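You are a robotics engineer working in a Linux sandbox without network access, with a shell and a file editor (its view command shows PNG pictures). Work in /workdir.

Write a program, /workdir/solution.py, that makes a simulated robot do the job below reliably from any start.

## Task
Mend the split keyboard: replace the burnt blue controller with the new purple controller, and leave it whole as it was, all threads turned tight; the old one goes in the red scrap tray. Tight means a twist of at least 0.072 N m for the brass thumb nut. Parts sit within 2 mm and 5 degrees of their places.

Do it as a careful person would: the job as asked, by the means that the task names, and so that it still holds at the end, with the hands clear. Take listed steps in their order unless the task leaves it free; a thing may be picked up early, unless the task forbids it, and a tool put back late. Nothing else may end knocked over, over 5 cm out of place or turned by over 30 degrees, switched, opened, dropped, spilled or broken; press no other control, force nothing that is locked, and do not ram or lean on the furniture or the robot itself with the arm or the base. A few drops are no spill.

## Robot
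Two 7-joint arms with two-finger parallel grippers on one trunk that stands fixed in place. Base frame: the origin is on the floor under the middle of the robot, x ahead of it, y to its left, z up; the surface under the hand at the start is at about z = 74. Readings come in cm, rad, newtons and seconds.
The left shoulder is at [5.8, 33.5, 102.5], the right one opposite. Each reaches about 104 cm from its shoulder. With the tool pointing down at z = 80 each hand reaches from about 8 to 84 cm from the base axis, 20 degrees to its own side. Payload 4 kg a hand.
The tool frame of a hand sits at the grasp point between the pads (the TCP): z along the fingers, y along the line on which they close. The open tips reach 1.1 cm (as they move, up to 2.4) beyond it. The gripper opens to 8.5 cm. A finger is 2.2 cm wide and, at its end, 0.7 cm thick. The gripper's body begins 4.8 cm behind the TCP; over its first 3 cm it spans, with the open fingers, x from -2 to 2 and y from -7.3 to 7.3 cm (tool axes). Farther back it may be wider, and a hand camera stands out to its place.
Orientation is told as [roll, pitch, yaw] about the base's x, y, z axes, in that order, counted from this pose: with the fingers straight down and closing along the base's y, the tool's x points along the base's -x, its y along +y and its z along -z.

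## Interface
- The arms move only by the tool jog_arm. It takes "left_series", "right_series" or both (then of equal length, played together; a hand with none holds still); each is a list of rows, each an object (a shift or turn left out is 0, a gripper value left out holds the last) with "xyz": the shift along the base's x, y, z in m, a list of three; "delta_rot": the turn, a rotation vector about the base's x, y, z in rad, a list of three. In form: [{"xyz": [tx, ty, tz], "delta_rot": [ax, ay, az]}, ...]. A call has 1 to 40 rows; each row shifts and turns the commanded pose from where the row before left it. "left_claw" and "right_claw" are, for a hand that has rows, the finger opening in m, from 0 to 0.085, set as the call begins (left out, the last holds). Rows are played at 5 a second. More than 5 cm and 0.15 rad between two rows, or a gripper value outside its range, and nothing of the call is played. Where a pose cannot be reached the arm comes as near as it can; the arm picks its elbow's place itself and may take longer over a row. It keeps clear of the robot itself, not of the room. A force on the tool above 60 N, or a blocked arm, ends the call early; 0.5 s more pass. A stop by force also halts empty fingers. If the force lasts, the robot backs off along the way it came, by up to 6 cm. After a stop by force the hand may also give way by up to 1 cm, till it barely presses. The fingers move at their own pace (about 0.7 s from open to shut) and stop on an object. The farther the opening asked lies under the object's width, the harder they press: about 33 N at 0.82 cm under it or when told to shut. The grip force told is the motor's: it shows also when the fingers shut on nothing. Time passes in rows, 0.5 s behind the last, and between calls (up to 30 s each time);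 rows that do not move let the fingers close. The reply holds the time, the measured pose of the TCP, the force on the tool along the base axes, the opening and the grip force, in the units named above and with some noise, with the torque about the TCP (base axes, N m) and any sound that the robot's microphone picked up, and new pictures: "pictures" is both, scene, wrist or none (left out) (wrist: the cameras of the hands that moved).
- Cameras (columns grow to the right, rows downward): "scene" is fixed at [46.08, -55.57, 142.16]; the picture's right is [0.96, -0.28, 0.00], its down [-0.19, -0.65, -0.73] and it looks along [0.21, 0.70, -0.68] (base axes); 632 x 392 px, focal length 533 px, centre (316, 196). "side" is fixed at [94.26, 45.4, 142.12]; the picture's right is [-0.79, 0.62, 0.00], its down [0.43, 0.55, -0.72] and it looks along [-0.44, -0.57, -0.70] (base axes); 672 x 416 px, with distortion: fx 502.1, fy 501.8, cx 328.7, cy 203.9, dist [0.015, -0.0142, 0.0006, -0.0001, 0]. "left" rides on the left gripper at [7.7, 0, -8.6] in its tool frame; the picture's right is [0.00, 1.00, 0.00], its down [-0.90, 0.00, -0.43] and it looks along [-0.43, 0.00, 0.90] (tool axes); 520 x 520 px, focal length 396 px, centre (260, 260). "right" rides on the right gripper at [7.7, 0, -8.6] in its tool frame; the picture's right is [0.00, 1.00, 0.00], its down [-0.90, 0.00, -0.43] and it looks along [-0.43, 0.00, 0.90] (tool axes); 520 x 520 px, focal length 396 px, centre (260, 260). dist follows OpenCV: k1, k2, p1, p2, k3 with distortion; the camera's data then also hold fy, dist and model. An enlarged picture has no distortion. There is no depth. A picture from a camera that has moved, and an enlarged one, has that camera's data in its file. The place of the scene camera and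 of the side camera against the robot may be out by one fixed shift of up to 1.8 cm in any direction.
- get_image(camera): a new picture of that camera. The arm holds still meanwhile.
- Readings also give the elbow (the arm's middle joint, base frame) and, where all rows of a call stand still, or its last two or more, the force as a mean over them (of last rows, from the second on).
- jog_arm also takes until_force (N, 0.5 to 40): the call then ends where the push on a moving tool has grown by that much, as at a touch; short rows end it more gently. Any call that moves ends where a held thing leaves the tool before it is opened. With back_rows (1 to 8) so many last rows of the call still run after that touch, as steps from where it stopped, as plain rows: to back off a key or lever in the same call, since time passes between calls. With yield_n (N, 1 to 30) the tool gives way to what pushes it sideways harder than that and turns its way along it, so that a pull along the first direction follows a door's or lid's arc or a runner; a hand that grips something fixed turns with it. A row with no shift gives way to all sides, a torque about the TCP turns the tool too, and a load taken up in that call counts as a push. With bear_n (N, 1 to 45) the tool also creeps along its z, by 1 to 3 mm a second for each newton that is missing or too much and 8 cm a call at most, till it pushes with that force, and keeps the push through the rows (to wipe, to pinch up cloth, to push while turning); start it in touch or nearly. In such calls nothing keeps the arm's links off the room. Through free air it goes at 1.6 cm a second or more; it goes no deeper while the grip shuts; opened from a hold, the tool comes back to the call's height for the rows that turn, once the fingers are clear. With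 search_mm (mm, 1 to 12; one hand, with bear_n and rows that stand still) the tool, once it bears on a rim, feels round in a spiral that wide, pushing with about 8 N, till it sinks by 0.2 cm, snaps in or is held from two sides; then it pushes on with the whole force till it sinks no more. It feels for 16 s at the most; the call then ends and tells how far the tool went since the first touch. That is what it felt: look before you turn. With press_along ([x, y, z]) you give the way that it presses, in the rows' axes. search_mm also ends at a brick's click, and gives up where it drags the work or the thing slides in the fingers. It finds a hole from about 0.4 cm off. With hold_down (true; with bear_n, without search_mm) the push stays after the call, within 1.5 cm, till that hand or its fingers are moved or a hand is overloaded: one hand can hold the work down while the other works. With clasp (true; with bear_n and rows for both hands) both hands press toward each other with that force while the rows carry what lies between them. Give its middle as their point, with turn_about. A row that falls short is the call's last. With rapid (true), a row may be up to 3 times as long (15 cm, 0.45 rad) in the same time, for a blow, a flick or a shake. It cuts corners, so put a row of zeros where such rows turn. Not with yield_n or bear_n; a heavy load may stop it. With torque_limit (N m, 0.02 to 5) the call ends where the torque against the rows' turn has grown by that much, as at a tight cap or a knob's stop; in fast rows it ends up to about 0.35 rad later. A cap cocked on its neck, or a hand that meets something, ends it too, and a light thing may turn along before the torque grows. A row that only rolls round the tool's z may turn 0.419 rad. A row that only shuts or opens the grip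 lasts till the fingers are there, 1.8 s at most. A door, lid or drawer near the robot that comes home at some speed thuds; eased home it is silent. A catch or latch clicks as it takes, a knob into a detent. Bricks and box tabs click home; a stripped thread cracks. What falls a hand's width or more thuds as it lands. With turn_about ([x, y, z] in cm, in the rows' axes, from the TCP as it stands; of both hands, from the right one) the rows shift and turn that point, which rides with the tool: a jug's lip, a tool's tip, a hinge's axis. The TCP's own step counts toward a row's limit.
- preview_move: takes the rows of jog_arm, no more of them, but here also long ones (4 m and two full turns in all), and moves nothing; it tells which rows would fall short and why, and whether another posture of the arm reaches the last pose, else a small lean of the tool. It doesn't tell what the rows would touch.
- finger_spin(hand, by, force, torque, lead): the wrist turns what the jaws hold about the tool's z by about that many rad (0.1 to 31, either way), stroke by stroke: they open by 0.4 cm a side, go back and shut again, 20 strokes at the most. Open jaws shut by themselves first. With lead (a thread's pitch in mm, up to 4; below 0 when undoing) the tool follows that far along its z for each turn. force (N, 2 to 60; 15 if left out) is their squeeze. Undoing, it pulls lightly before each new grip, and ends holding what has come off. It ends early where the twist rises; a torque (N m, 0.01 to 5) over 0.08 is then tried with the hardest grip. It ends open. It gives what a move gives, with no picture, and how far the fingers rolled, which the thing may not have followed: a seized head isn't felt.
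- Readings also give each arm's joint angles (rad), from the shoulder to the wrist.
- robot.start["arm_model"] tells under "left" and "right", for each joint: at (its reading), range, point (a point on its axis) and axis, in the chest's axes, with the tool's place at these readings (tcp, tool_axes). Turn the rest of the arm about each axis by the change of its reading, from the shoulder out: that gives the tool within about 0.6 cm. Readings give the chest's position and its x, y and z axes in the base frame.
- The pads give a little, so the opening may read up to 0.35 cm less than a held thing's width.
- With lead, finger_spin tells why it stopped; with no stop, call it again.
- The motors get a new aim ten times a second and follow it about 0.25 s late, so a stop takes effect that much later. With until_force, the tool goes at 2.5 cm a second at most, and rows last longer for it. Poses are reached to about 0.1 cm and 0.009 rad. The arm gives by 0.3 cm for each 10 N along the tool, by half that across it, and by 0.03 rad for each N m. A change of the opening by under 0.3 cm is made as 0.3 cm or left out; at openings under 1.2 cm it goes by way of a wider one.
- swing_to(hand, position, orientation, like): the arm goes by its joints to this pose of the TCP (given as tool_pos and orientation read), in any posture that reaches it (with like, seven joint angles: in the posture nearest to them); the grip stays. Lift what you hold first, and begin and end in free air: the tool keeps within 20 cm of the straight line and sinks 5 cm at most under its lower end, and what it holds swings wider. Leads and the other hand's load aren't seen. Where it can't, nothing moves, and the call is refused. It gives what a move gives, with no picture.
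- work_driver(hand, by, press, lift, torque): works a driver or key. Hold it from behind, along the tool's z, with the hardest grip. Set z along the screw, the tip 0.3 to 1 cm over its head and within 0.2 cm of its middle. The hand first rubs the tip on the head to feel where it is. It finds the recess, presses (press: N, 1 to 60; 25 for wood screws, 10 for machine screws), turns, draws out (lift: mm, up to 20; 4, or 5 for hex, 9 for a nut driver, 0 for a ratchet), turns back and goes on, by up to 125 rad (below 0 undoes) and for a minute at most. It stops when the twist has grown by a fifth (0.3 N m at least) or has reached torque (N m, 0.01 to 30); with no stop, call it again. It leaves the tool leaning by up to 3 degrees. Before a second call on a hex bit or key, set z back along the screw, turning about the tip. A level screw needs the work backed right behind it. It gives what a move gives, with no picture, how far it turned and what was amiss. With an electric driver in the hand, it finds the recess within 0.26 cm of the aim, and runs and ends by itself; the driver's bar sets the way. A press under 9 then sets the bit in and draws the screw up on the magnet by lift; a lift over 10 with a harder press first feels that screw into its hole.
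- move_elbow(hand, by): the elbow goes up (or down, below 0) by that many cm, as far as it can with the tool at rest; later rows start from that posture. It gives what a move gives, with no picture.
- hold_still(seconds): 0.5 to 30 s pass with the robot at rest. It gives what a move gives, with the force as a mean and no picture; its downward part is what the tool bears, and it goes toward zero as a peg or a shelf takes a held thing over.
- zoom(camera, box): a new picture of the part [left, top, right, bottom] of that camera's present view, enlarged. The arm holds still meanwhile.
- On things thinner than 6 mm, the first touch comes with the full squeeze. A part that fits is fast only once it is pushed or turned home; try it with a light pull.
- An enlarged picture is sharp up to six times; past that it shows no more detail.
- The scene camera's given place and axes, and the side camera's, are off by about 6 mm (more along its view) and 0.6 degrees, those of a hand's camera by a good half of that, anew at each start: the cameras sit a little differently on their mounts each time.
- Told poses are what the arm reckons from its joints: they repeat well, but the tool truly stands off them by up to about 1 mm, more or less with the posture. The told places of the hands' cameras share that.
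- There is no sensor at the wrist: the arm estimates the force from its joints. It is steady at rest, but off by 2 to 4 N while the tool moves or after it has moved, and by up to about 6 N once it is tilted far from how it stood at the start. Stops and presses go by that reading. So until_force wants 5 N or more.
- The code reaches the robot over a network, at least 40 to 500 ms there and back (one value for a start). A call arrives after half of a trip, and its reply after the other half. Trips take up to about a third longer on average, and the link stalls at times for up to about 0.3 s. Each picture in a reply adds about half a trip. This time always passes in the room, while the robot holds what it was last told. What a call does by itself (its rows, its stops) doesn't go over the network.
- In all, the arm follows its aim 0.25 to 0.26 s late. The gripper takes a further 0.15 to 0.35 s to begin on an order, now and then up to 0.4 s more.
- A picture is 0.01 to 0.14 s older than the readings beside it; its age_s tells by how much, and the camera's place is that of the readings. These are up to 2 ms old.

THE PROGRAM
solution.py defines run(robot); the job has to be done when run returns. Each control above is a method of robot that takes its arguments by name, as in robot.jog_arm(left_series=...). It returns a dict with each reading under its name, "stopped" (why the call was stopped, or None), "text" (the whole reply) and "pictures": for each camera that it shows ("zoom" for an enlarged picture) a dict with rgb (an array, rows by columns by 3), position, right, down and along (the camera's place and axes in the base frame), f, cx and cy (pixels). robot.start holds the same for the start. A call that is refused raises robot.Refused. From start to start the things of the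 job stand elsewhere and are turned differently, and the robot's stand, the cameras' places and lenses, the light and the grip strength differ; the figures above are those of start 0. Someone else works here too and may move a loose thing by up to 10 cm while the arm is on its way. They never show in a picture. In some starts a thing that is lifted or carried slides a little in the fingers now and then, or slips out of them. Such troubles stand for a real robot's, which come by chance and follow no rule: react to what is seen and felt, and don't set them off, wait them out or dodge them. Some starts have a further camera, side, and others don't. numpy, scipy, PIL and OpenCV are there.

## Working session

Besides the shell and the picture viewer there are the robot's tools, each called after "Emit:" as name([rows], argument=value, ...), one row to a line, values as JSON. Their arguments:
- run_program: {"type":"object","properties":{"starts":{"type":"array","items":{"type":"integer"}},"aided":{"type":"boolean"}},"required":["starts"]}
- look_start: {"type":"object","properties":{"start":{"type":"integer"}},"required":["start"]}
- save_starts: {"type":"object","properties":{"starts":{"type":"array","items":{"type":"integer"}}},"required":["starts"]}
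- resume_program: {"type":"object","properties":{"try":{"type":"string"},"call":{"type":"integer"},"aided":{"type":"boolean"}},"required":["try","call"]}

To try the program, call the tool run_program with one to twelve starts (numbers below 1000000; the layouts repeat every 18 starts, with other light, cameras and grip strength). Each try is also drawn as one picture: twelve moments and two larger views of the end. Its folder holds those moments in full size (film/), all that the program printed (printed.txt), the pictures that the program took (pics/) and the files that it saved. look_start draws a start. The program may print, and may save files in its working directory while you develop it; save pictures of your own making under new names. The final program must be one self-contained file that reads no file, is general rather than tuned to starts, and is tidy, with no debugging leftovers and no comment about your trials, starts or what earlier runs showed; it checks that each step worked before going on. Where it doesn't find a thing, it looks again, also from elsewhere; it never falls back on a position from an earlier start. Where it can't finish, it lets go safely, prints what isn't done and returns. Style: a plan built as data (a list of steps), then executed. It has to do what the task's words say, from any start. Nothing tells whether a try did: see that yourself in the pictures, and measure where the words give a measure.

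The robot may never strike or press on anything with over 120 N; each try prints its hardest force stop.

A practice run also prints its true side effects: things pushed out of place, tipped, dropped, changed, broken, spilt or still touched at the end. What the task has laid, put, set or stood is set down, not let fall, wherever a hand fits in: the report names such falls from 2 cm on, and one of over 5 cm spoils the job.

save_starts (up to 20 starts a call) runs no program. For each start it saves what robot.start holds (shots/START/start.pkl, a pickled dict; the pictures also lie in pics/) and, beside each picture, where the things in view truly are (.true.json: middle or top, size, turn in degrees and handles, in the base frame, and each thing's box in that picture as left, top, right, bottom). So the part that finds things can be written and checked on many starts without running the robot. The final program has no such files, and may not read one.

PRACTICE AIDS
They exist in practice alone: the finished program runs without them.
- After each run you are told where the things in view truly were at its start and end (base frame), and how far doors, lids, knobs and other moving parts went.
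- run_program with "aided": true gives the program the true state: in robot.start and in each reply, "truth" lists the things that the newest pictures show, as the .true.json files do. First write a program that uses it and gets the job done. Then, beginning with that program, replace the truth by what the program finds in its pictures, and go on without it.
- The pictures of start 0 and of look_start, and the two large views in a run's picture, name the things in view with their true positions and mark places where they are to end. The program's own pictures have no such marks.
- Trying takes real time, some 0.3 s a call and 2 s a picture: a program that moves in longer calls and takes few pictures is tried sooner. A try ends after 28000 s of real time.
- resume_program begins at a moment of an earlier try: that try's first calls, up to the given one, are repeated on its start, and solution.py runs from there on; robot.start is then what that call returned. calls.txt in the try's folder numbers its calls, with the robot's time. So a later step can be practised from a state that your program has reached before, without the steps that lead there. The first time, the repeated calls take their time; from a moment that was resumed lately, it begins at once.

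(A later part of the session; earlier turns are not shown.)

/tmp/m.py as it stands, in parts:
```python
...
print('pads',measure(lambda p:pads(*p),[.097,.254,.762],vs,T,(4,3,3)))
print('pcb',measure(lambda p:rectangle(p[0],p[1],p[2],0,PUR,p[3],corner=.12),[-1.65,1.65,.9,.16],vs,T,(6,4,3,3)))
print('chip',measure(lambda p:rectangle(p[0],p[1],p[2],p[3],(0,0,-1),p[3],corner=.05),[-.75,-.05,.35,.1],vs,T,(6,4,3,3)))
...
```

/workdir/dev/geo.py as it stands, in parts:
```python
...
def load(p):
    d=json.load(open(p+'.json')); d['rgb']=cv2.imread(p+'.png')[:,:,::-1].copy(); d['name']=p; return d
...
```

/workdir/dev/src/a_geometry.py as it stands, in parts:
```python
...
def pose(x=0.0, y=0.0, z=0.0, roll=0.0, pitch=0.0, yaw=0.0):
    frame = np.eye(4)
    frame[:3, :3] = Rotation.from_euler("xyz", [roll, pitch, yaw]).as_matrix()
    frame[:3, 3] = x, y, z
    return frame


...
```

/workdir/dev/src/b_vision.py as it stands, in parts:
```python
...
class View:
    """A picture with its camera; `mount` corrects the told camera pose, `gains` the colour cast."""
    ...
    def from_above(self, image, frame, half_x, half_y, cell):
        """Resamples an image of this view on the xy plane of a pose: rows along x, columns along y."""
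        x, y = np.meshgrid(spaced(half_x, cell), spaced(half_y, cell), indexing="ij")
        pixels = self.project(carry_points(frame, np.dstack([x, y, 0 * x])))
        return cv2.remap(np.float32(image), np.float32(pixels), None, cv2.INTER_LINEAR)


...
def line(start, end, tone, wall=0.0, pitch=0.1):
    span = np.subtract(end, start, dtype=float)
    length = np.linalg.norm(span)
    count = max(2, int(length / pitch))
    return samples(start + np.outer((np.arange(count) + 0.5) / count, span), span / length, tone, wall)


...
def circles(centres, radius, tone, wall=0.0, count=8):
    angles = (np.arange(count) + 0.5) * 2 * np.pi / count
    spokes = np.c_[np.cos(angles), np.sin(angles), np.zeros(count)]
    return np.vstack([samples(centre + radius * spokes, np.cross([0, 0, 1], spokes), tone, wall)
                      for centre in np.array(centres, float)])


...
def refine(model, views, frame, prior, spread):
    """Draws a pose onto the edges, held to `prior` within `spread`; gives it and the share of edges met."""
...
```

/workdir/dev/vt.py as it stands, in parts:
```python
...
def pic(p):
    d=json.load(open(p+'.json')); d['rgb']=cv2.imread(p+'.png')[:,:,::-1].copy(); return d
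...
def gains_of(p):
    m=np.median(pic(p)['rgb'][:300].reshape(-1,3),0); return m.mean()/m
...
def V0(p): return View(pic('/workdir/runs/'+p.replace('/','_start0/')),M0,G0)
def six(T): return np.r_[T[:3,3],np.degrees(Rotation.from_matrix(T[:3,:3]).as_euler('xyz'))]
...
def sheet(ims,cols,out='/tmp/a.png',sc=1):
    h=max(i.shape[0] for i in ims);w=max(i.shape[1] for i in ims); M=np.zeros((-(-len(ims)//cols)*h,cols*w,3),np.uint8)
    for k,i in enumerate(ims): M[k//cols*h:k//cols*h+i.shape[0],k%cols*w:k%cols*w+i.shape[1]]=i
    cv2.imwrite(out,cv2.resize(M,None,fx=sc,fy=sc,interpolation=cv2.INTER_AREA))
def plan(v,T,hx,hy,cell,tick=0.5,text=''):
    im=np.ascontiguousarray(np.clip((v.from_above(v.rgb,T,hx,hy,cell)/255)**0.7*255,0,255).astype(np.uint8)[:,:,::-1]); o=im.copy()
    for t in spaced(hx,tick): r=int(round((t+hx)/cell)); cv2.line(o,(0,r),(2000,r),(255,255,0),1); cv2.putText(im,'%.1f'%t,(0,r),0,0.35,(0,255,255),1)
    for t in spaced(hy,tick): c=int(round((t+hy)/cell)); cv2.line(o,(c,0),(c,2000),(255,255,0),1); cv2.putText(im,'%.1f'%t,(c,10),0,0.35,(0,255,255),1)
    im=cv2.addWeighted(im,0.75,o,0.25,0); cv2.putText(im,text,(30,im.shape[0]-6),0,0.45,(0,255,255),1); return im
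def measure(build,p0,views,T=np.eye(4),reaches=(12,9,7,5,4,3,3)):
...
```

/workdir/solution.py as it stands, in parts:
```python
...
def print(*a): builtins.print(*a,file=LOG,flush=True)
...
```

View /tmp/a.png

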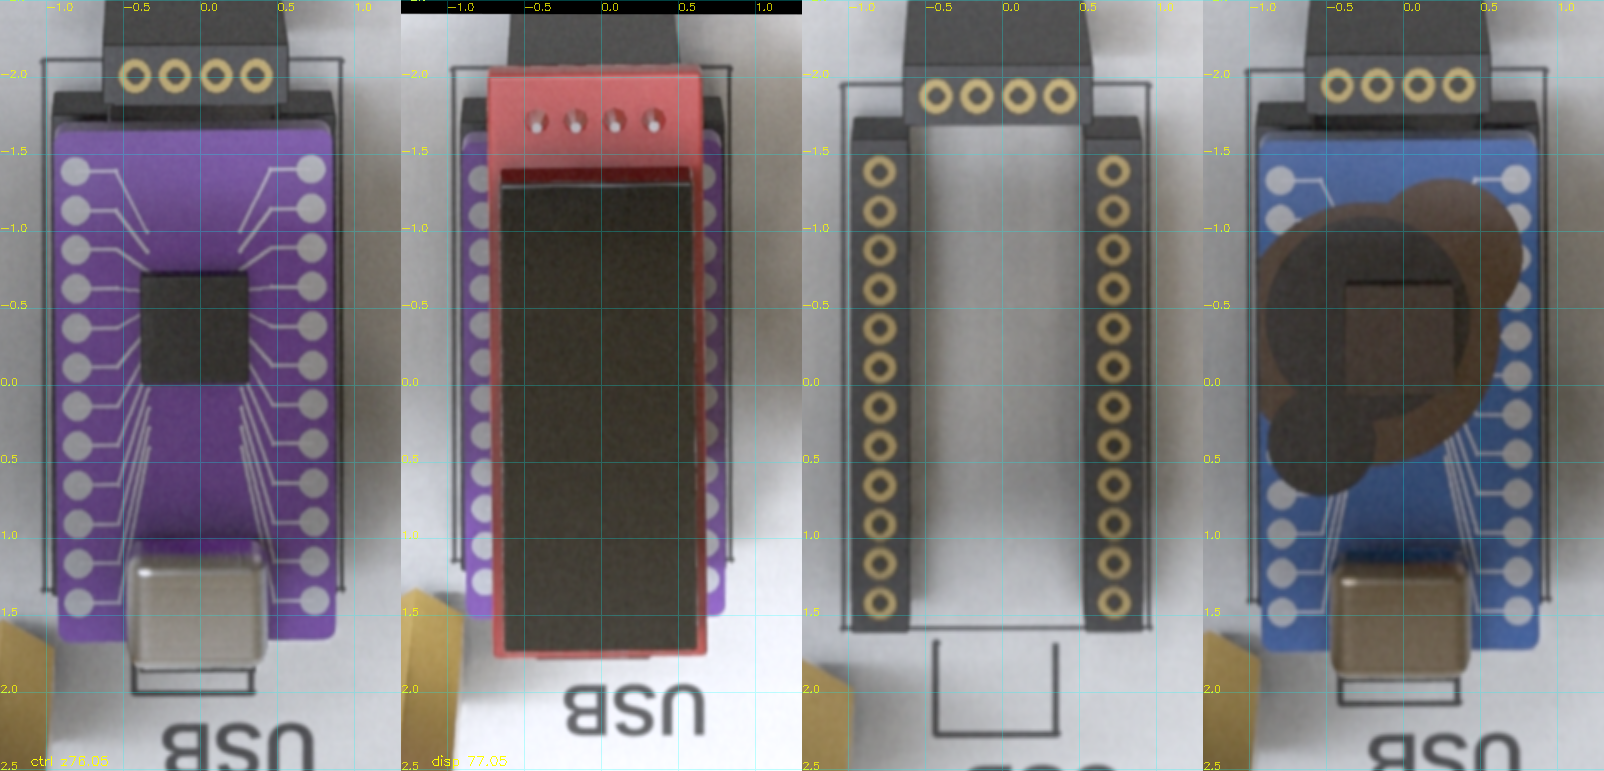

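```bash
cd /workdir; cat >> dev/vt.py <<'E'
def rectn(x0,x1,hy,z,tone,wall=0.,corner=.06,n=14):
    x,y=(x0+corner,x1-corner),hy-corner
    sides=[((x[0],-hy),(x[1],-hy)),((x1,-y),(x1,y)),((x[1],hy),(x[0],hy)),((x0,y),(x0,-y))]
    return np.vstack([line((*a,z),(*b,z),tone,wall,np.hypot(*np.subtract(a,b))/(n+.5)) for a,b in sides])
E
sed -i 's/rectangle(/rectn(/g' /tmp/m.py; python /tmp/m.py | tail -n +10
```

```text
chip (array([-0.749, -0.054,  0.348,  0.093]), np.float64(0.5453878321640104), 172)
disp [ 63.218 -27.191  75.205  -0.251   1.528   0.312] 0.6785714285714286
joint [ 63.218 -27.192  75.14   -0.655   3.523   0.215] 0.6785714285714286
joint [ 63.208 -27.192  75.117   0.521   1.897   0.28 ] 0.6309523809523809
joint [ 63.199 -27.191  75.118  -0.574   0.418   0.279] 0.6904761904761905
dpcb (array([1.899, 0.701, 0.119]), np.float64(0.4327515452877151), 121)
glass (array([-1.301,  1.696,  0.619,  0.256]), np.float64(0.4531821713118518), 131)
```

View /tmp/a.png

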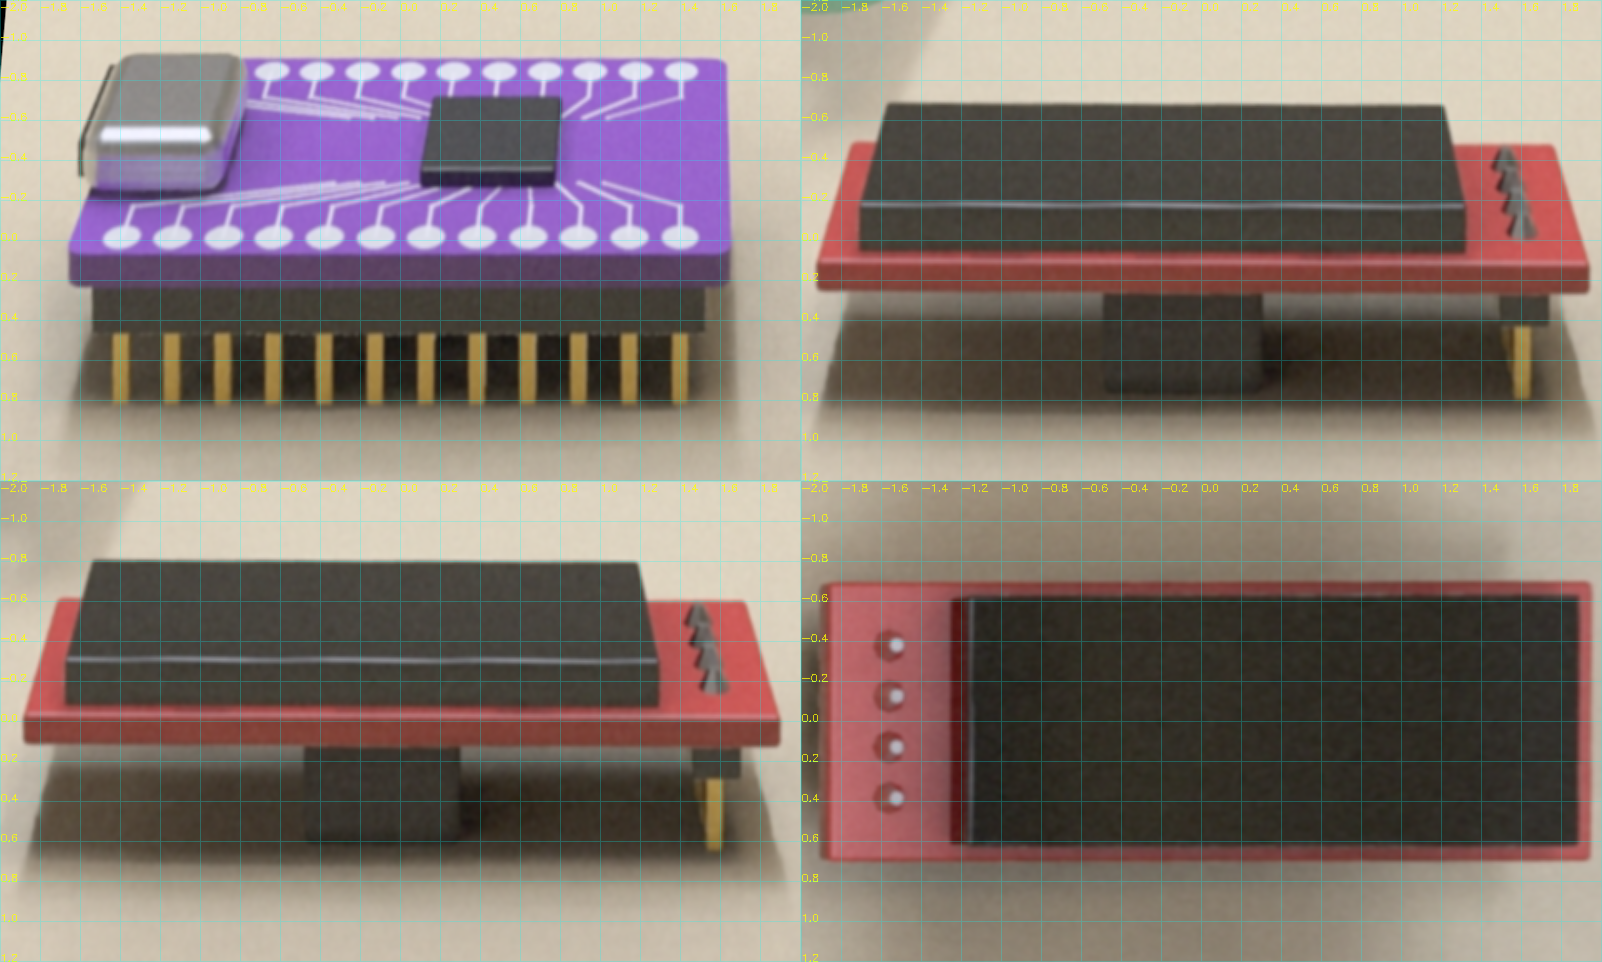

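```bash
cd /workdir; ls runs/009_start0/*.png runs/006_start0/*.png runs/002_start0/*.png| xargs -n1 basename | tr '\n' ' '; cat > /tmp/m.py <<'E'
exec(open('/workdir/dev/vt.py').read())
DARK=(-.33,-.33,-.33); GOLD=(1,.3,-.8); BR=(.7,.3,-1); GREEN=(-1,1,0)
xs=(np.arange(12)-5.5)*.254
rings=lambda r=.1:circles([(x,y,0) for x in xs for y in(-.762,.762)]+[(-2.222,y,.983) for y in xs[4:8]],r,GOLD)
vs=[V0('009/b%d'%i) for i in range(5)]
T,s=fit(rings(),vs[:1],pose(65.91,-5.26,75.63),(.3,.3,.05,.01,.01,.05))
T,s=refine(rings(),vs,T,T,np.array([.3,.3,.3,.001,.001,.1])); print('rings',six(T),s)
print(measure(lambda p:circles([(p[0],y+p[2],p[1]) for y in xs[4:8]],p[3],GOLD),[-2.222,.983,0,.1],vs,T,(4,3,3)))
va=[V0('009/b%da'%i) for i in range(5)]
ims=[plan(v,T@pose(-.8,0,78.7-75.63),4,2,.01,text='z78.7') for v in va[:4]]
sheet(ims,4)
v=V0('010/b0a_w'); 
ims=[plan(v,T@pose(-.8,5,76.4-75.63),8,9,.02,1,text='z76.4'),plan(V0('009/b2a_w'),T@pose(-.8,5,76.4-75.63),8,9,.02,1)]
sheet(ims,2,'/tmp/b.png')
E
python /tmp/m.py
```

```text
ct.png ctz.png film.png kb.png kbz.png leaf.png leafz0.png leafz1.png leafz2.png leafz3.png d0.png d0_w.png d1.png d1_w.png d2.png d2_w.png d3.png d3_w.png film.png g0.png g0_w.png g1.png g1_w.png g2.png g2_w.png g3.png g3_w.png g4.png g4_w.png nut0.png nut0_w.png nut1.png nut1_w.png b0.png b0_w.png b0a.png b0a_w.png b1.png b1_w.png b2.png b2_w.png b2a.png b2a_w.png b3.png b3_w.png b3a.png b3a_w.png b4.png b4_w.png b4a.png b4a_w.png c0.png c0_w.png c1.png c1_w.png c2.png c2_w.png c3.png c3_w.png c4.png c4_w.png c5.png c5_w.png dd0.png dd0_w.png dd1.png dd1_w.png dd2.png dd2_w.png dd3.png dd3_w.png dd4.png dd4_w.png film.png nn0.png nn0_w.png nn1.png nn1_w.png nn2.png nn2_w.png sc.png sc_w.png rings [65.912 -5.26  75.631  0.02  -0.202  0.332] 0.9598214285714286
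(array([-2.203,  0.958,  0.001,  0.102]), np.float64(0.3456061212335726), 164)Traceback (most recent call last):
  File "/tmp/m.py", line 9, in <module>
    va=[V0('009/b%da'%i) for i in range(5)]
        ~~^^^^^^^^^^^^^^
  File "<string>", line 10, in V0
  File "<string>", line 5, in pic
FileNotFoundError: [Errno 2] No such file or directory: '/workdir/runs/009_start0/b1a.json'
```

View /tmp/a.png

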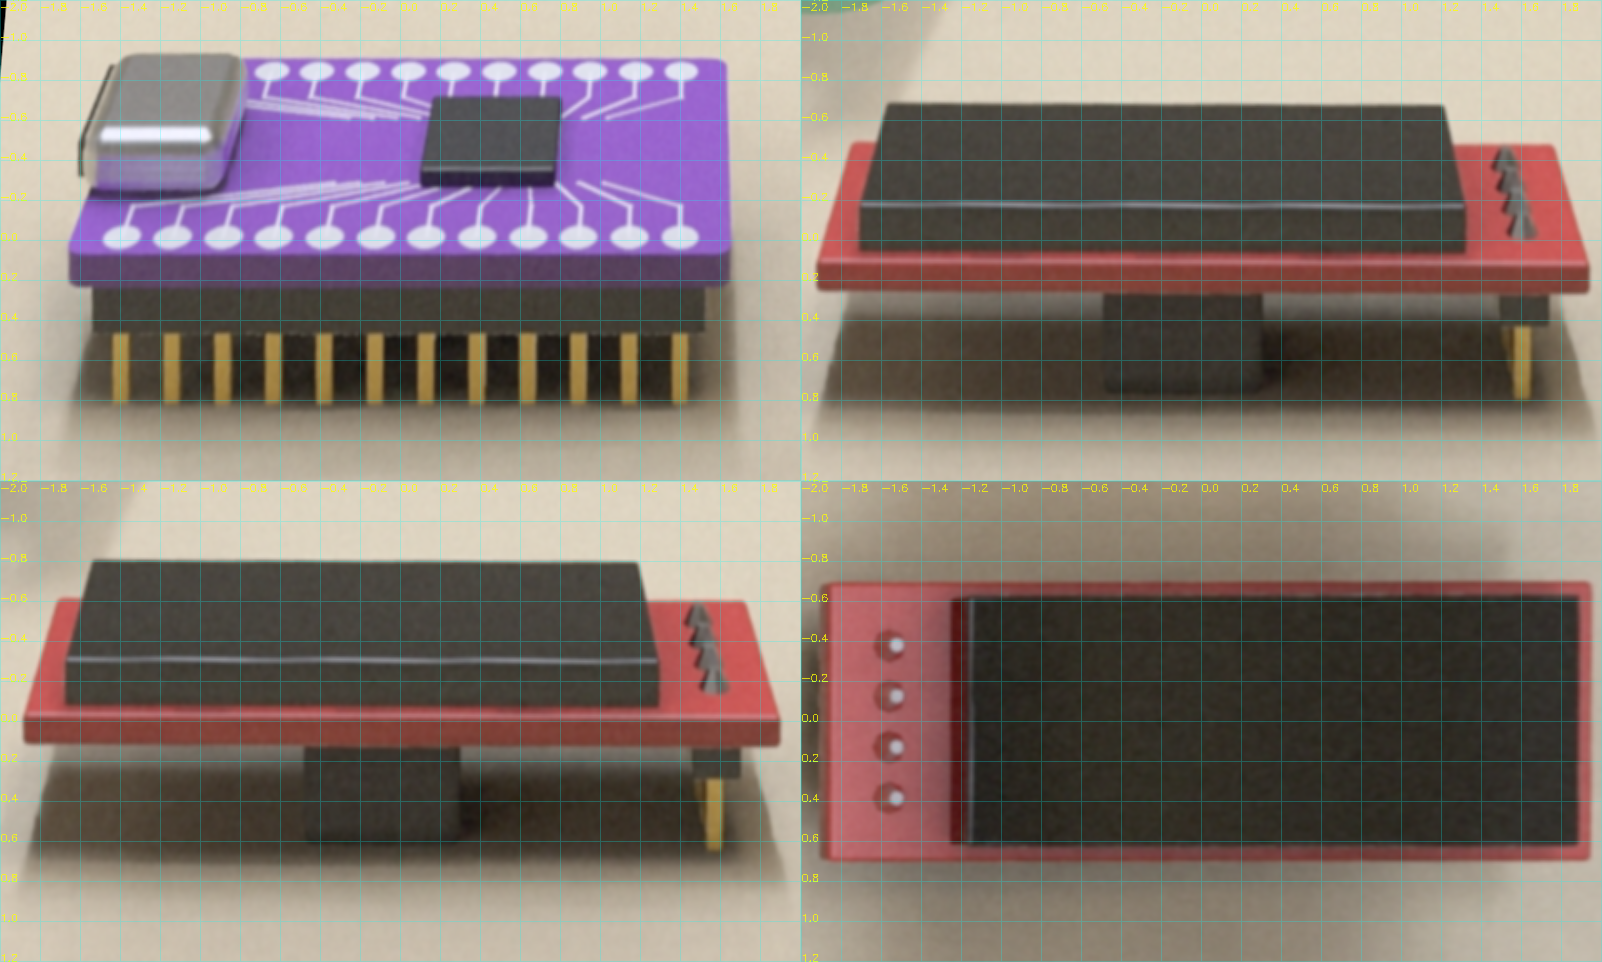

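View /tmp/b.png

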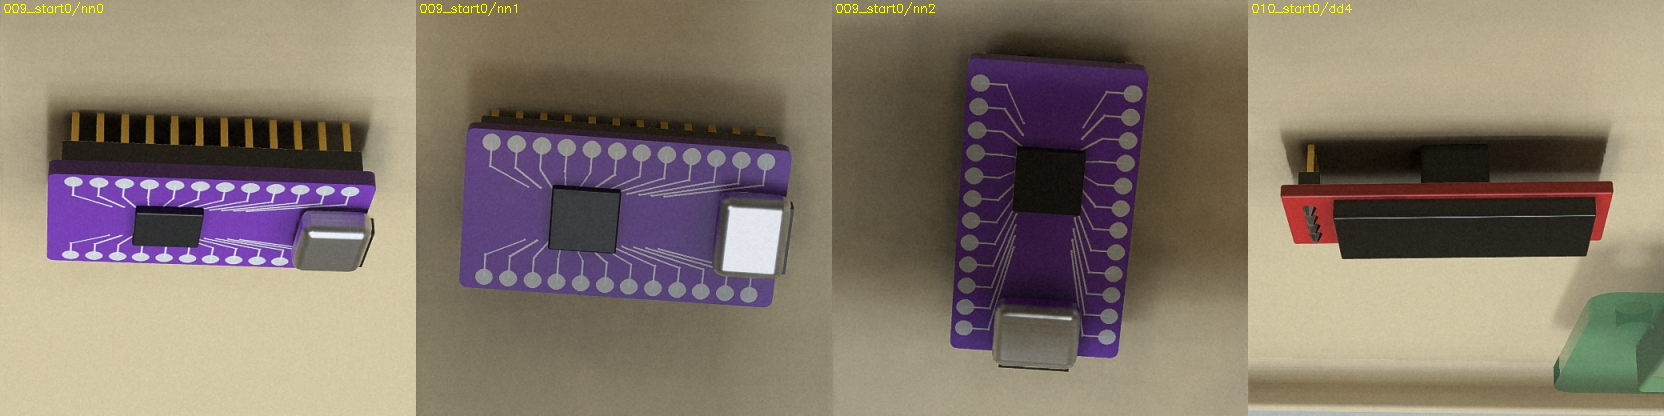

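```bash
cd /workdir; sed -i "s/V0('009\/b%da'%i) for i in range(5)/V0('009\/b%da'%i) for i in (0,2,3,4)/" /tmp/m.py; python /tmp/m.py && python -c "
import cv2,numpy as np
a=cv2.imread('/tmp/a.png');b=cv2.imread('/tmp/b.png');w=min(a.shape[1],b.shape[1]);cv2.imwrite('/tmp/c.png',np.vstack([a[:,:w],cv2.resize(b,(w,b.shape[0]*w//b.shape[1]))]))"
```

```text
rings [65.912 -5.26  75.631  0.02  -0.202  0.332] 0.9598214285714286
(array([-2.203,  0.958,  0.001,  0.102]), np.float64(0.3456061212335726), 164)
```

View /tmp/c.png

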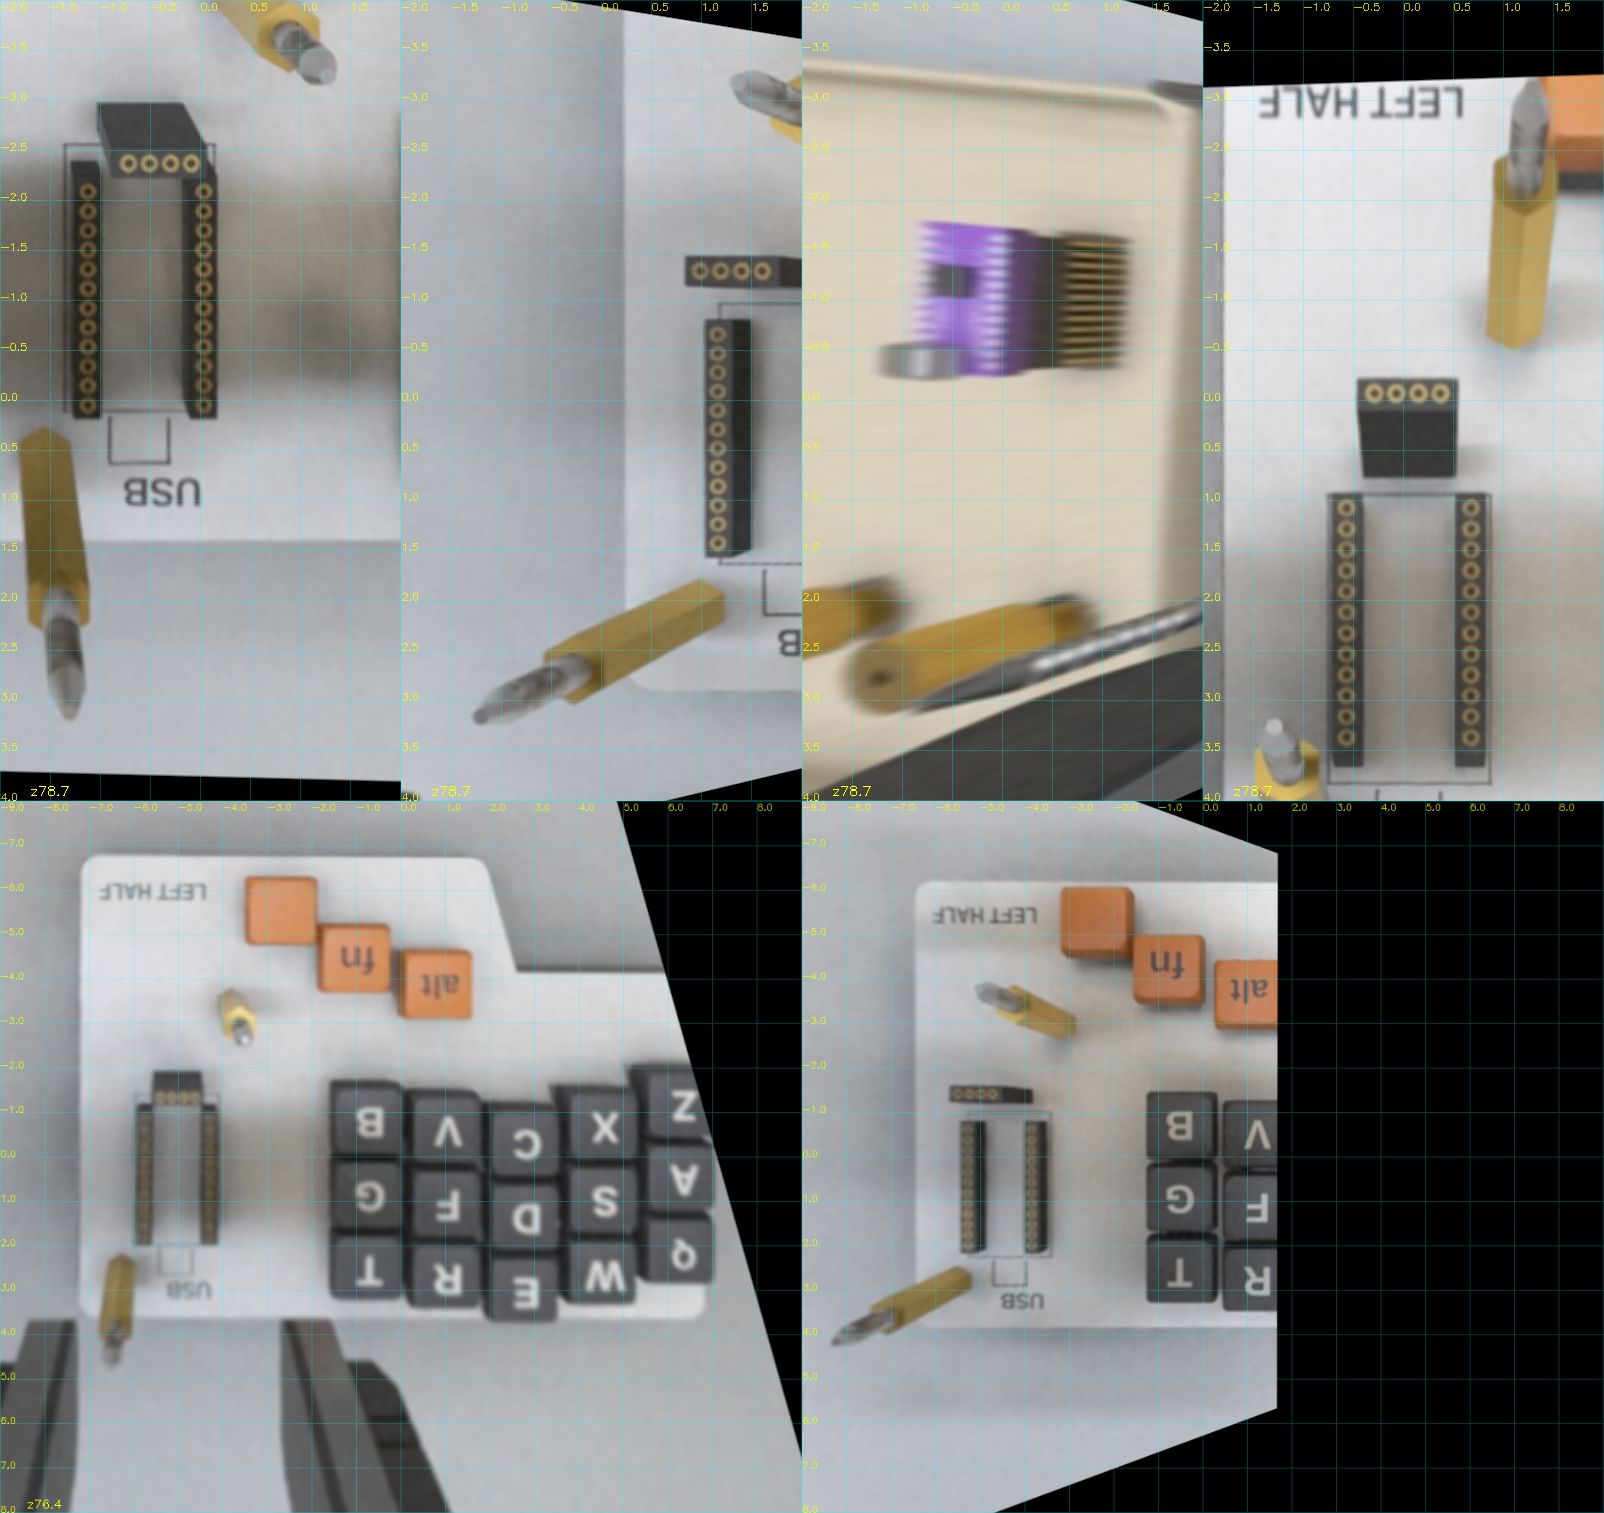

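```bash
cd /workdir; cat > /tmp/m.py <<'E'
exec(open('/workdir/dev/vt.py').read())
K=pose(65.912,-5.26,74,yaw=np.radians(.33))@pose(-.8,0,0)
va=V0('009/b0a_w'); vb=V0('009/b2a_w'); vc=V0('009/b4a_w')
def hp(v,c,z,h=.6): 
    g=np.log(v.from_above(v.rgb[...,1],K@pose(*c,z),h,h,.03)+1); return g
def best(c,vs,h=.6):
    zs=np.arange(0,3,.02); sc=[np.corrcoef(hp(vs[0],c,z,h).ravel(),hp(vs[1],c,z,h).ravel())[0,1] for z in zs]; return zs[np.argmax(sc)].round(2),np.max(sc).round(2)
for n,c in dict(B=(-.5,4.3),G=(1.2,4.3),T=(2.9,4.3),fn=(-4.3,4),alt=(-3.7,5.9),left=(-5.8,-1),usb=(3.8,0)).items():
    print(n,best(c,(va,vb)),best(c,(va,vc)))
v=V0('010/b0a_w')
s=View(pic('/workdir/runs/013_start1/s0'),np.eye(4),gains_of('/workdir/runs/013_start1/s0'))
sheet([plan(v,K@pose(0,5,1.55),8,9,.025,1,text='z1.55'),plan(s,pose(70.2,-5.2,74.4),8,9,.025,1)],2)
E
python /tmp/m.py
```

```text
B (np.float64(2.08), np.float64(0.93)) (np.float64(2.08), np.float64(0.97))
G (np.float64(2.1), np.float64(0.88)) (np.float64(2.08), np.float64(0.97))
T (np.float64(0.24), np.float64(0.13)) (np.float64(0.38), np.float64(0.46))
fn (np.float64(2.08), np.float64(0.87)) (np.float64(2.1), np.float64(0.85))
alt (np.float64(0.88), np.float64(0.15)) (np.float64(2.02), np.float64(0.3))
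left (np.float64(1.18), np.float64(0.89)) (np.float64(1.2), np.float64(0.89))
usb (np.float64(1.2), np.float64(0.78)) (np.float64(1.2), np.float64(0.93))
```

```bash
cd /workdir; cat > /tmp/m.py <<'E'
exec(open('/workdir/dev/vt.py').read())
DARK=(-.33,-.33,-.33); BR=(.7,.3,-1); GREEN=(-1,1,0)
K=pose(65.912,-5.26,74,yaw=np.radians(.33))@pose(-.8,0,0)
v=V0('010/b0a_w')
ims=[plan(v,K@pose(0,5,2.08),7,8,.025,1,text='z2.08'),plan(V0('009/b0a_w'),K@pose(0,5,1.2),7,8,.025,1)]
sheet(ims,2)
# nuts
for s in (1,7,14):
  d=f'/workdir/runs/013_start{s}/'; g=gains_of(d+'s0')
  tr={t['name']:t for t in json.load(open(d+'k1_pose.json'))['truth']}; c=tr['green acrylic guard']['centre']
  v=View(pic(d+'k1'),np.eye(4),g)
  nut=lambda p:np.vstack([circles([(0,0,0)],p[0],DARK,0,24),circles([(0,0,0)],p[1],BR,p[2],36)])
  for x,y in((-3.2,1.3),(3.2,-1.3)):
    T,sh=fit(nut([.2,.78,1.1]),[v],pose(c[0]+x,c[1]+y,78.9),(.8,.8,0,0,0,0))
    print(s,six(T)[:2]-c[:2],round(sh,2),measure(lambda p:nut([p[0],p[1],1.1]),[.2,.78],[v],T,(4,3,3)))
# guard
vs=[V0('006/g%d'%i) for i in range(5)]
gd=lambda p:rectn(-p[0],p[0],p[1],0,GREEN,p[2],.6,20)
T,s=fit(gd([3.9,1.9,.3]),vs[:1],pose(65.2,-5.2,77.8),(.4,.4,0,0,0,.05)); T,s=refine(gd([3.9,1.9,.3]),vs[:3],T,T,np.array([.3,.3,.3,.01,.01,.1])); print(six(T),s)
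v=V0('011/h0'); Tg,s=fit(gd([3.9,1.9,.3]),[v],pose(65.2,-5.2,82.2),(.4,.2,.2,0,0,.03)); print(six(Tg),s)
print(measure(lambda p:circles([(-p[0],p[1],0)],p[2],(1,-1,0),0,24),[3.2,1.3,.25],[v],Tg,(6,4,3)))
b=cv2.imread('/tmp/a.png')
sheet([b,np.ascontiguousarray(plan(v,Tg,4.5,2.3,.016,1))],2)
E
python /tmp/m.py
```

```text
1 [-3.269  1.114] 0.75 (array([0.188, 0.771]), np.float64(0.2872367084066241), 50)
1 [ 2.953 -1.424] 0.63 (array([0.188, 0.768]), np.float64(0.3233634976904227), 40)
7 [-3.306  1.347] 0.73 (array([0.184, 0.769]), np.float64(0.47328364184622274), 50)
7 [ 2.801 -1.141] 0.63 (array([0.186, 0.763]), np.float64(0.5024347355437175), 40)
14 [-3.356  1.231] 0.82 (array([0.194, 0.773]), np.float64(0.1747187403693573), 54)
14 [ 2.97  -1.293] 0.67 (array([0.194, 0.773]), np.float64(0.15534105894545291), 43)
[65.173 -5.296 77.711  0.132  0.346  0.08 ] 0.6125
[65.359 -5.409 82.178  0.    -0.     0.273] 0.175
(array([3.2 , 1.3 , 0.25]), np.float64(0.0), 3)
```

View /tmp/a.png

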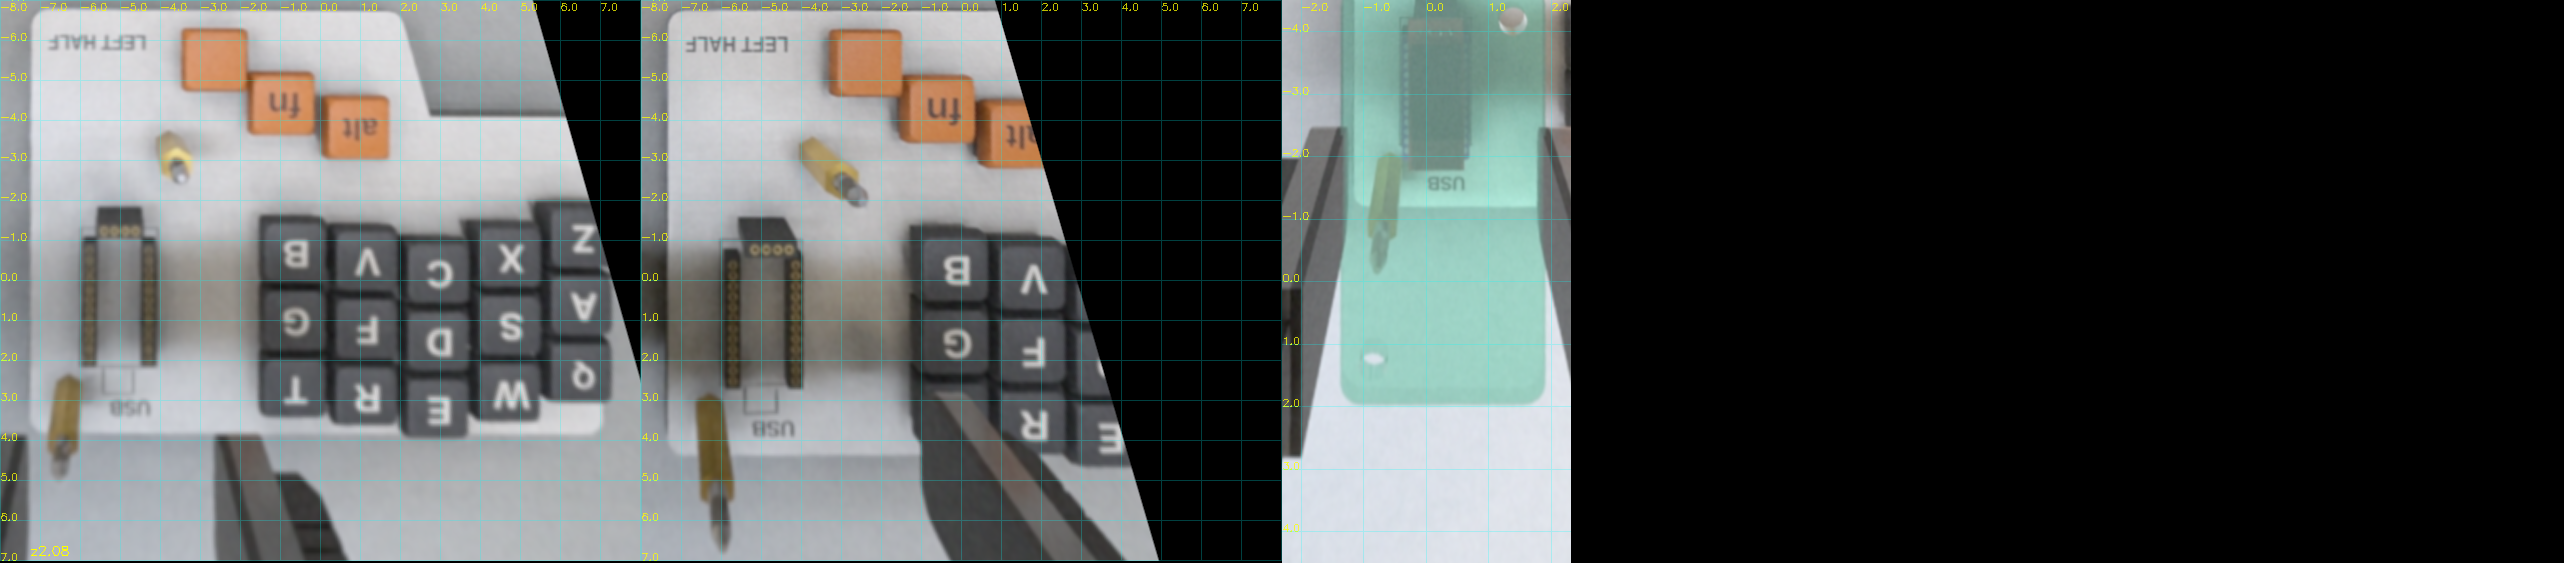

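```bash
cd /workdir; for n in h0 h1 h2 h3; do cat runs/011_start0/${n}_pose.json; cat runs/011_start0/$n.json | cut -c1-200; echo; done; grep -n "h0\|h1\|guard down\|h2" runs/011_start0/printed.txt | cut -c1-420
```

```text
{"right_tool_pos": [65.21, -5.14, 82.49], "right_orientation": [-0.002, 0.007, -0.005], "right_finger_gap": 3.8}{"position": [57.44, -5.1, 91.12], "right": [0.005, 1.0, 0.0007], "down": [0.9055, -0.0049, 0.4244], "along": [0.4244, -0.0015, -0.9055], "f": 595.8, "cx": 264.5, "cy": 129.2, "age_s": 0.02}

{"right_tool_pos": [65.2, -5.21, 80.96], "right_orientation": [0.0, 0.007, -0.006], "right_finger_gap": 3.8}{"position": [57.48, -5.19, 89.58], "right": [0.0054, 1.0, 0.0007], "down": [0.9053, -0.0052, 0.4247], "along": [0.4247, -0.0016, -0.9054], "f": 599.3, "cx": 263.0, "cy": 127.0, "age_s": 0.04}

{"right_tool_pos": [65.22, -5.21, 79.45], "right_orientation": [0.0, 0.007, -0.006], "right_finger_gap": 3.8}{"position": [57.53, -5.18, 88.08], "right": [0.0055, 1.0, 0.0004], "down": [0.9053, -0.0051, 0.425], "along": [0.425, -0.0019, -0.9053], "f": 665.0, "cx": 260.0, "cy": 130.8, "age_s": 0.034}

{"right_tool_pos": [65.17, -5.21, 85.01], "right_orientation": [0.002, 0.007, -0.004], "right_finger_gap": 5.2}{"position": [57.46, -5.2, 93.65], "right": [0.0052, 1.0, 0.0003], "down": [0.9051, -0.0049, 0.4252], "along": [0.4252, -0.002, -0.9051], "f": 928.7, "cx": 260.0, "cy": 250.6, "age_s": 0.036}

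9:  # h0 [('green a', [65.1, -5.1, 80.7], -90.0, 0), ('brass t', [71.7, -24.6, 74.9], -75.0, 0), ('brass t', [72.2, -20.1, 74.9], -75.0, 0)]
10:  # h1 [('green a', [65.2, -5.2, 79.1], -90.0, 0)]
11:guard down t 445.0 pos [65.22, -5.21, 79.45] ori [0.0, 0.007, -0.006] F [-0.7, 0.6, -0.3] gap 3.8 19.1 stopped in row 17 (right hand): FORCE
12:  # h2 [('green a', [65.2, -5.2, 77.7], -90.0, 0)]
```

```bash
cd /workdir; for n in 010_start0/{c4,c6,c7,c8,c9,e0} 011_start0/{e2,e3,e4,e5,m0a,m0b}; do echo -n "$n "; cat runs/${n}_pose.json | sed 's/right_//g'; echo; done; grep -h "press\|search\|touch" runs/01[01]_start0/printed.txt | cut -c1-330; grep -n "carry\|grip" runs/013_start15/log.txt | cut -c1-220; grep -n -i "preview" -A3 runs/00*/printed.txt runs/01*/printed.txt | head -20 | cut -c1-400; python - <<'E'
import json,glob
for s in range(18):
    t={}
    for f in glob.glob(f'/workdir/shots/{s}/pics/*.true.json'):
        d=json.load(open(f)); d=d if isinstance(d,list) else d.get('things',d)
        for x in d: t[x['name']]=x
    o=[]
    for n in ('split keyboard half','beige spares tray','red scrap tray','split keyboard leaflet'):
        x=t.get(n); o.append('%s %s'%(x['centre'][:2],round(x['yaw']+90)) if x else '-')
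    print(s,*o,sep=' | ')
E
```

```text
010_start0/c4 {"tool_pos": [65.91, -5.26, 83.9], "orientation": [-0.004, 0.0, 0.005], "finger_gap": 1.8}
010_start0/c6 {"tool_pos": [66.0, -5.28, 78.38], "orientation": [-0.002, 0.0, 0.006], "finger_gap": 1.8}
010_start0/c7 {"tool_pos": [66.02, -5.27, 78.34], "orientation": [0.0, -0.004, 0.004], "finger_gap": 1.8}
010_start0/c8 {"tool_pos": [65.99, -5.29, 78.23], "orientation": [0.005, -0.014, 0.006], "finger_gap": 1.8}
010_start0/c9 {"tool_pos": [66.0, -5.27, 84.07], "orientation": [0.007, -0.016, 0.005], "finger_gap": 2.88}
010_start0/e0 {"tool_pos": [64.5, -5.27, 83.92], "orientation": [0.002, -0.002, 0.005], "finger_gap": 1.4}
011_start0/e2 {"tool_pos": [64.5, -5.24, 79.45], "orientation": [0.001, -0.002, 0.005], "finger_gap": 1.4}
011_start0/e3 {"tool_pos": [64.53, -5.24, 79.12], "orientation": [0.001, -0.002, 0.005], "finger_gap": 1.4}
011_start0/e4 {"tool_pos": [64.57, -5.27, 78.95], "orientation": [0.002, -0.007, 0.005], "finger_gap": 1.4}
011_start0/e5 {"tool_pos": [65.38, -5.22, 82.61], "orientation": [0.005, 0.001, 0.007], "finger_gap": 2.56}
011_start0/m0a {"tool_pos": [72.08, -20.03, 83.91], "orientation": [0.002, 0.003, -0.002], "finger_gap": 2.6}
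011_start0/m0b {"tool_pos": [62.04, -3.99, 84.06], "orientation": [-0.001, -0.002, 0.002], "finger_gap": 1.56}
touch t 371.8 pos [66.0, -5.28, 78.38] ori [-0.002, 0.0, 0.006] F [-0.8, 0.1, 1.1] gap 1.8 28.7 stopped in row 15 (right hand): FORCE
press t 375.0 pos [66.02, -5.27, 78.34] ori [0.0, -0.004, 0.004] F [-7.5, -2.4, 19.5] gap 1.8 28.7 
search t 377.4 pos [65.99, -5.29, 78.23] ori [0.005, -0.014, 0.006] F [-0.6, 1.2, -0.3] gap 1.8 28.3 the right tool went since the first touch: [-0.05, -0.02, -0.09] | heard: snap | stopped in row 7 (right hand): it sank and bears again, or is held from two sides; the commanded pose is now the measured one
touch t 409.4 pos [64.53, -5.24, 79.12] ori [0.001, -0.002, 0.005] F [-0.5, 0.3, 0.2] gap 1.4 28.5 stopped in row 16 (right hand): FORCE
press10 t 412.3 pos [64.56, -5.23, 79.11] ori [0.001, 0.0, 0.005] F [-4.0, -1.7, 9.7] gap 1.4 28.5 
press15 t 414.7 pos [64.56, -5.23, 79.09] ori [0.001, 0.0, 0.005] F [-5.9, -2.9, 15.2] gap 1.4 29.4 
press20 t 417.1 pos [64.57, -5.27, 78.95] ori [0.002, -0.007, 0.005] F [-8.8, -4.5, 21.1] gap 1.4 28.4 heard: snap
21:grip t 46.9 pos [62.12, -27.42, 77.26] ori [0.002, -0.005, -0.367] F [1.0, -0.7, 1.3] gap 1.8 24.4 
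22:carry t 52.6 pos [62.1, -27.48, 82.99] ori [0.004, -0.005, -0.367] F [0.7, 1.0, 1.8] gap 1.8 23.5 
24:carry t 57.9 pos [62.07, -27.51, 82.99] ori [0.002, -0.005, -0.366] F [0.3, -1.2, 0.3] gap 1.8 24.8 
25:carry t 63.0 pos [62.59, -24.5, 83.03] ori [0.005, -0.005, -0.365] F [1.8, 0.4, 1.8] gap 0.92 0.1 stopped in row 6 (right hand): the held thing left the tool; the commanded pose is now the measured one
0 | [64.0, 0.0] 0 | [67.1, -25.6] -5 | [60.5, 18.2] 32 | -
1 | [69.0, -5.0] 0 | [70.1, -26.1] -4 | [62.6, 11.7] -22 | -
2 | [54.0, 5.0] 0 | [57.4, -17.4] -16 | [54.9, 28.0] 10 | [83.6, 4.8] -2
3 | [59.0, 0.0] 0 | [61.5, -25.0] -6 | [62.0, 19.3] 21 | [90.1, 0.2] 3
4 | [59.0, 0.0] 0 | [61.6, -28.5] 5 | [61.2, 22.8] -12 | -
5 | [64.0, 0.0] 0 | [65.4, -29.5] -11 | [58.8, 18.9] -22 | -
6 | [59.0, 0.0] 0 | [62.0, -25.1] 1 | [60.1, 18.1] -29 | -
7 | [64.0, 10.0] 0 | [63.1, -17.4] -27 | [64.5, 32.7] -9 | -
8 | [59.0, -5.0] 0 | [59.5, -26.9] -7 | [53.9, 13.1] 8 | -
9 | [64.0, 5.0] 0 | [67.1, -21.2] 10 | [60.7, 23.8] 11 | -
10 | [64.0, 5.0] 0 | [65.0, -20.8] -6 | [62.1, 21.5] 7 | -
11 | [59.0, 5.0] 0 | [59.0, -18.0] -10 | [60.2, 22.9] 2 | -
12 | [54.0, -5.0] 0 | [54.7, -30.6] -28 | [50.5, 17.6] 23 | [84.1, -11.7] 8
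13 | [54.0, 0.0] 0 | [57.8, -21.7] -10 | [51.1, 17.3] 8 | [86.3, -2.9] 1
14 | [64.0, -5.0] 0 | [66.8, -33.5] 15 | [67.9, 11.8] -34 | -
15 | [64.0, -5.0] 0 | [63.2, -34.4] -21 | [60.9, 15.5] 14 | -
16 | [59.0, 5.0] 0 | [59.1, -20.6] -16 | [56.5, 23.7] 23 | [89.4, 10.5] -1
17 | [54.0, 5.0] 0 | [57.8, -19.5] -13 | [56.9, 26.1] -23 | -
```

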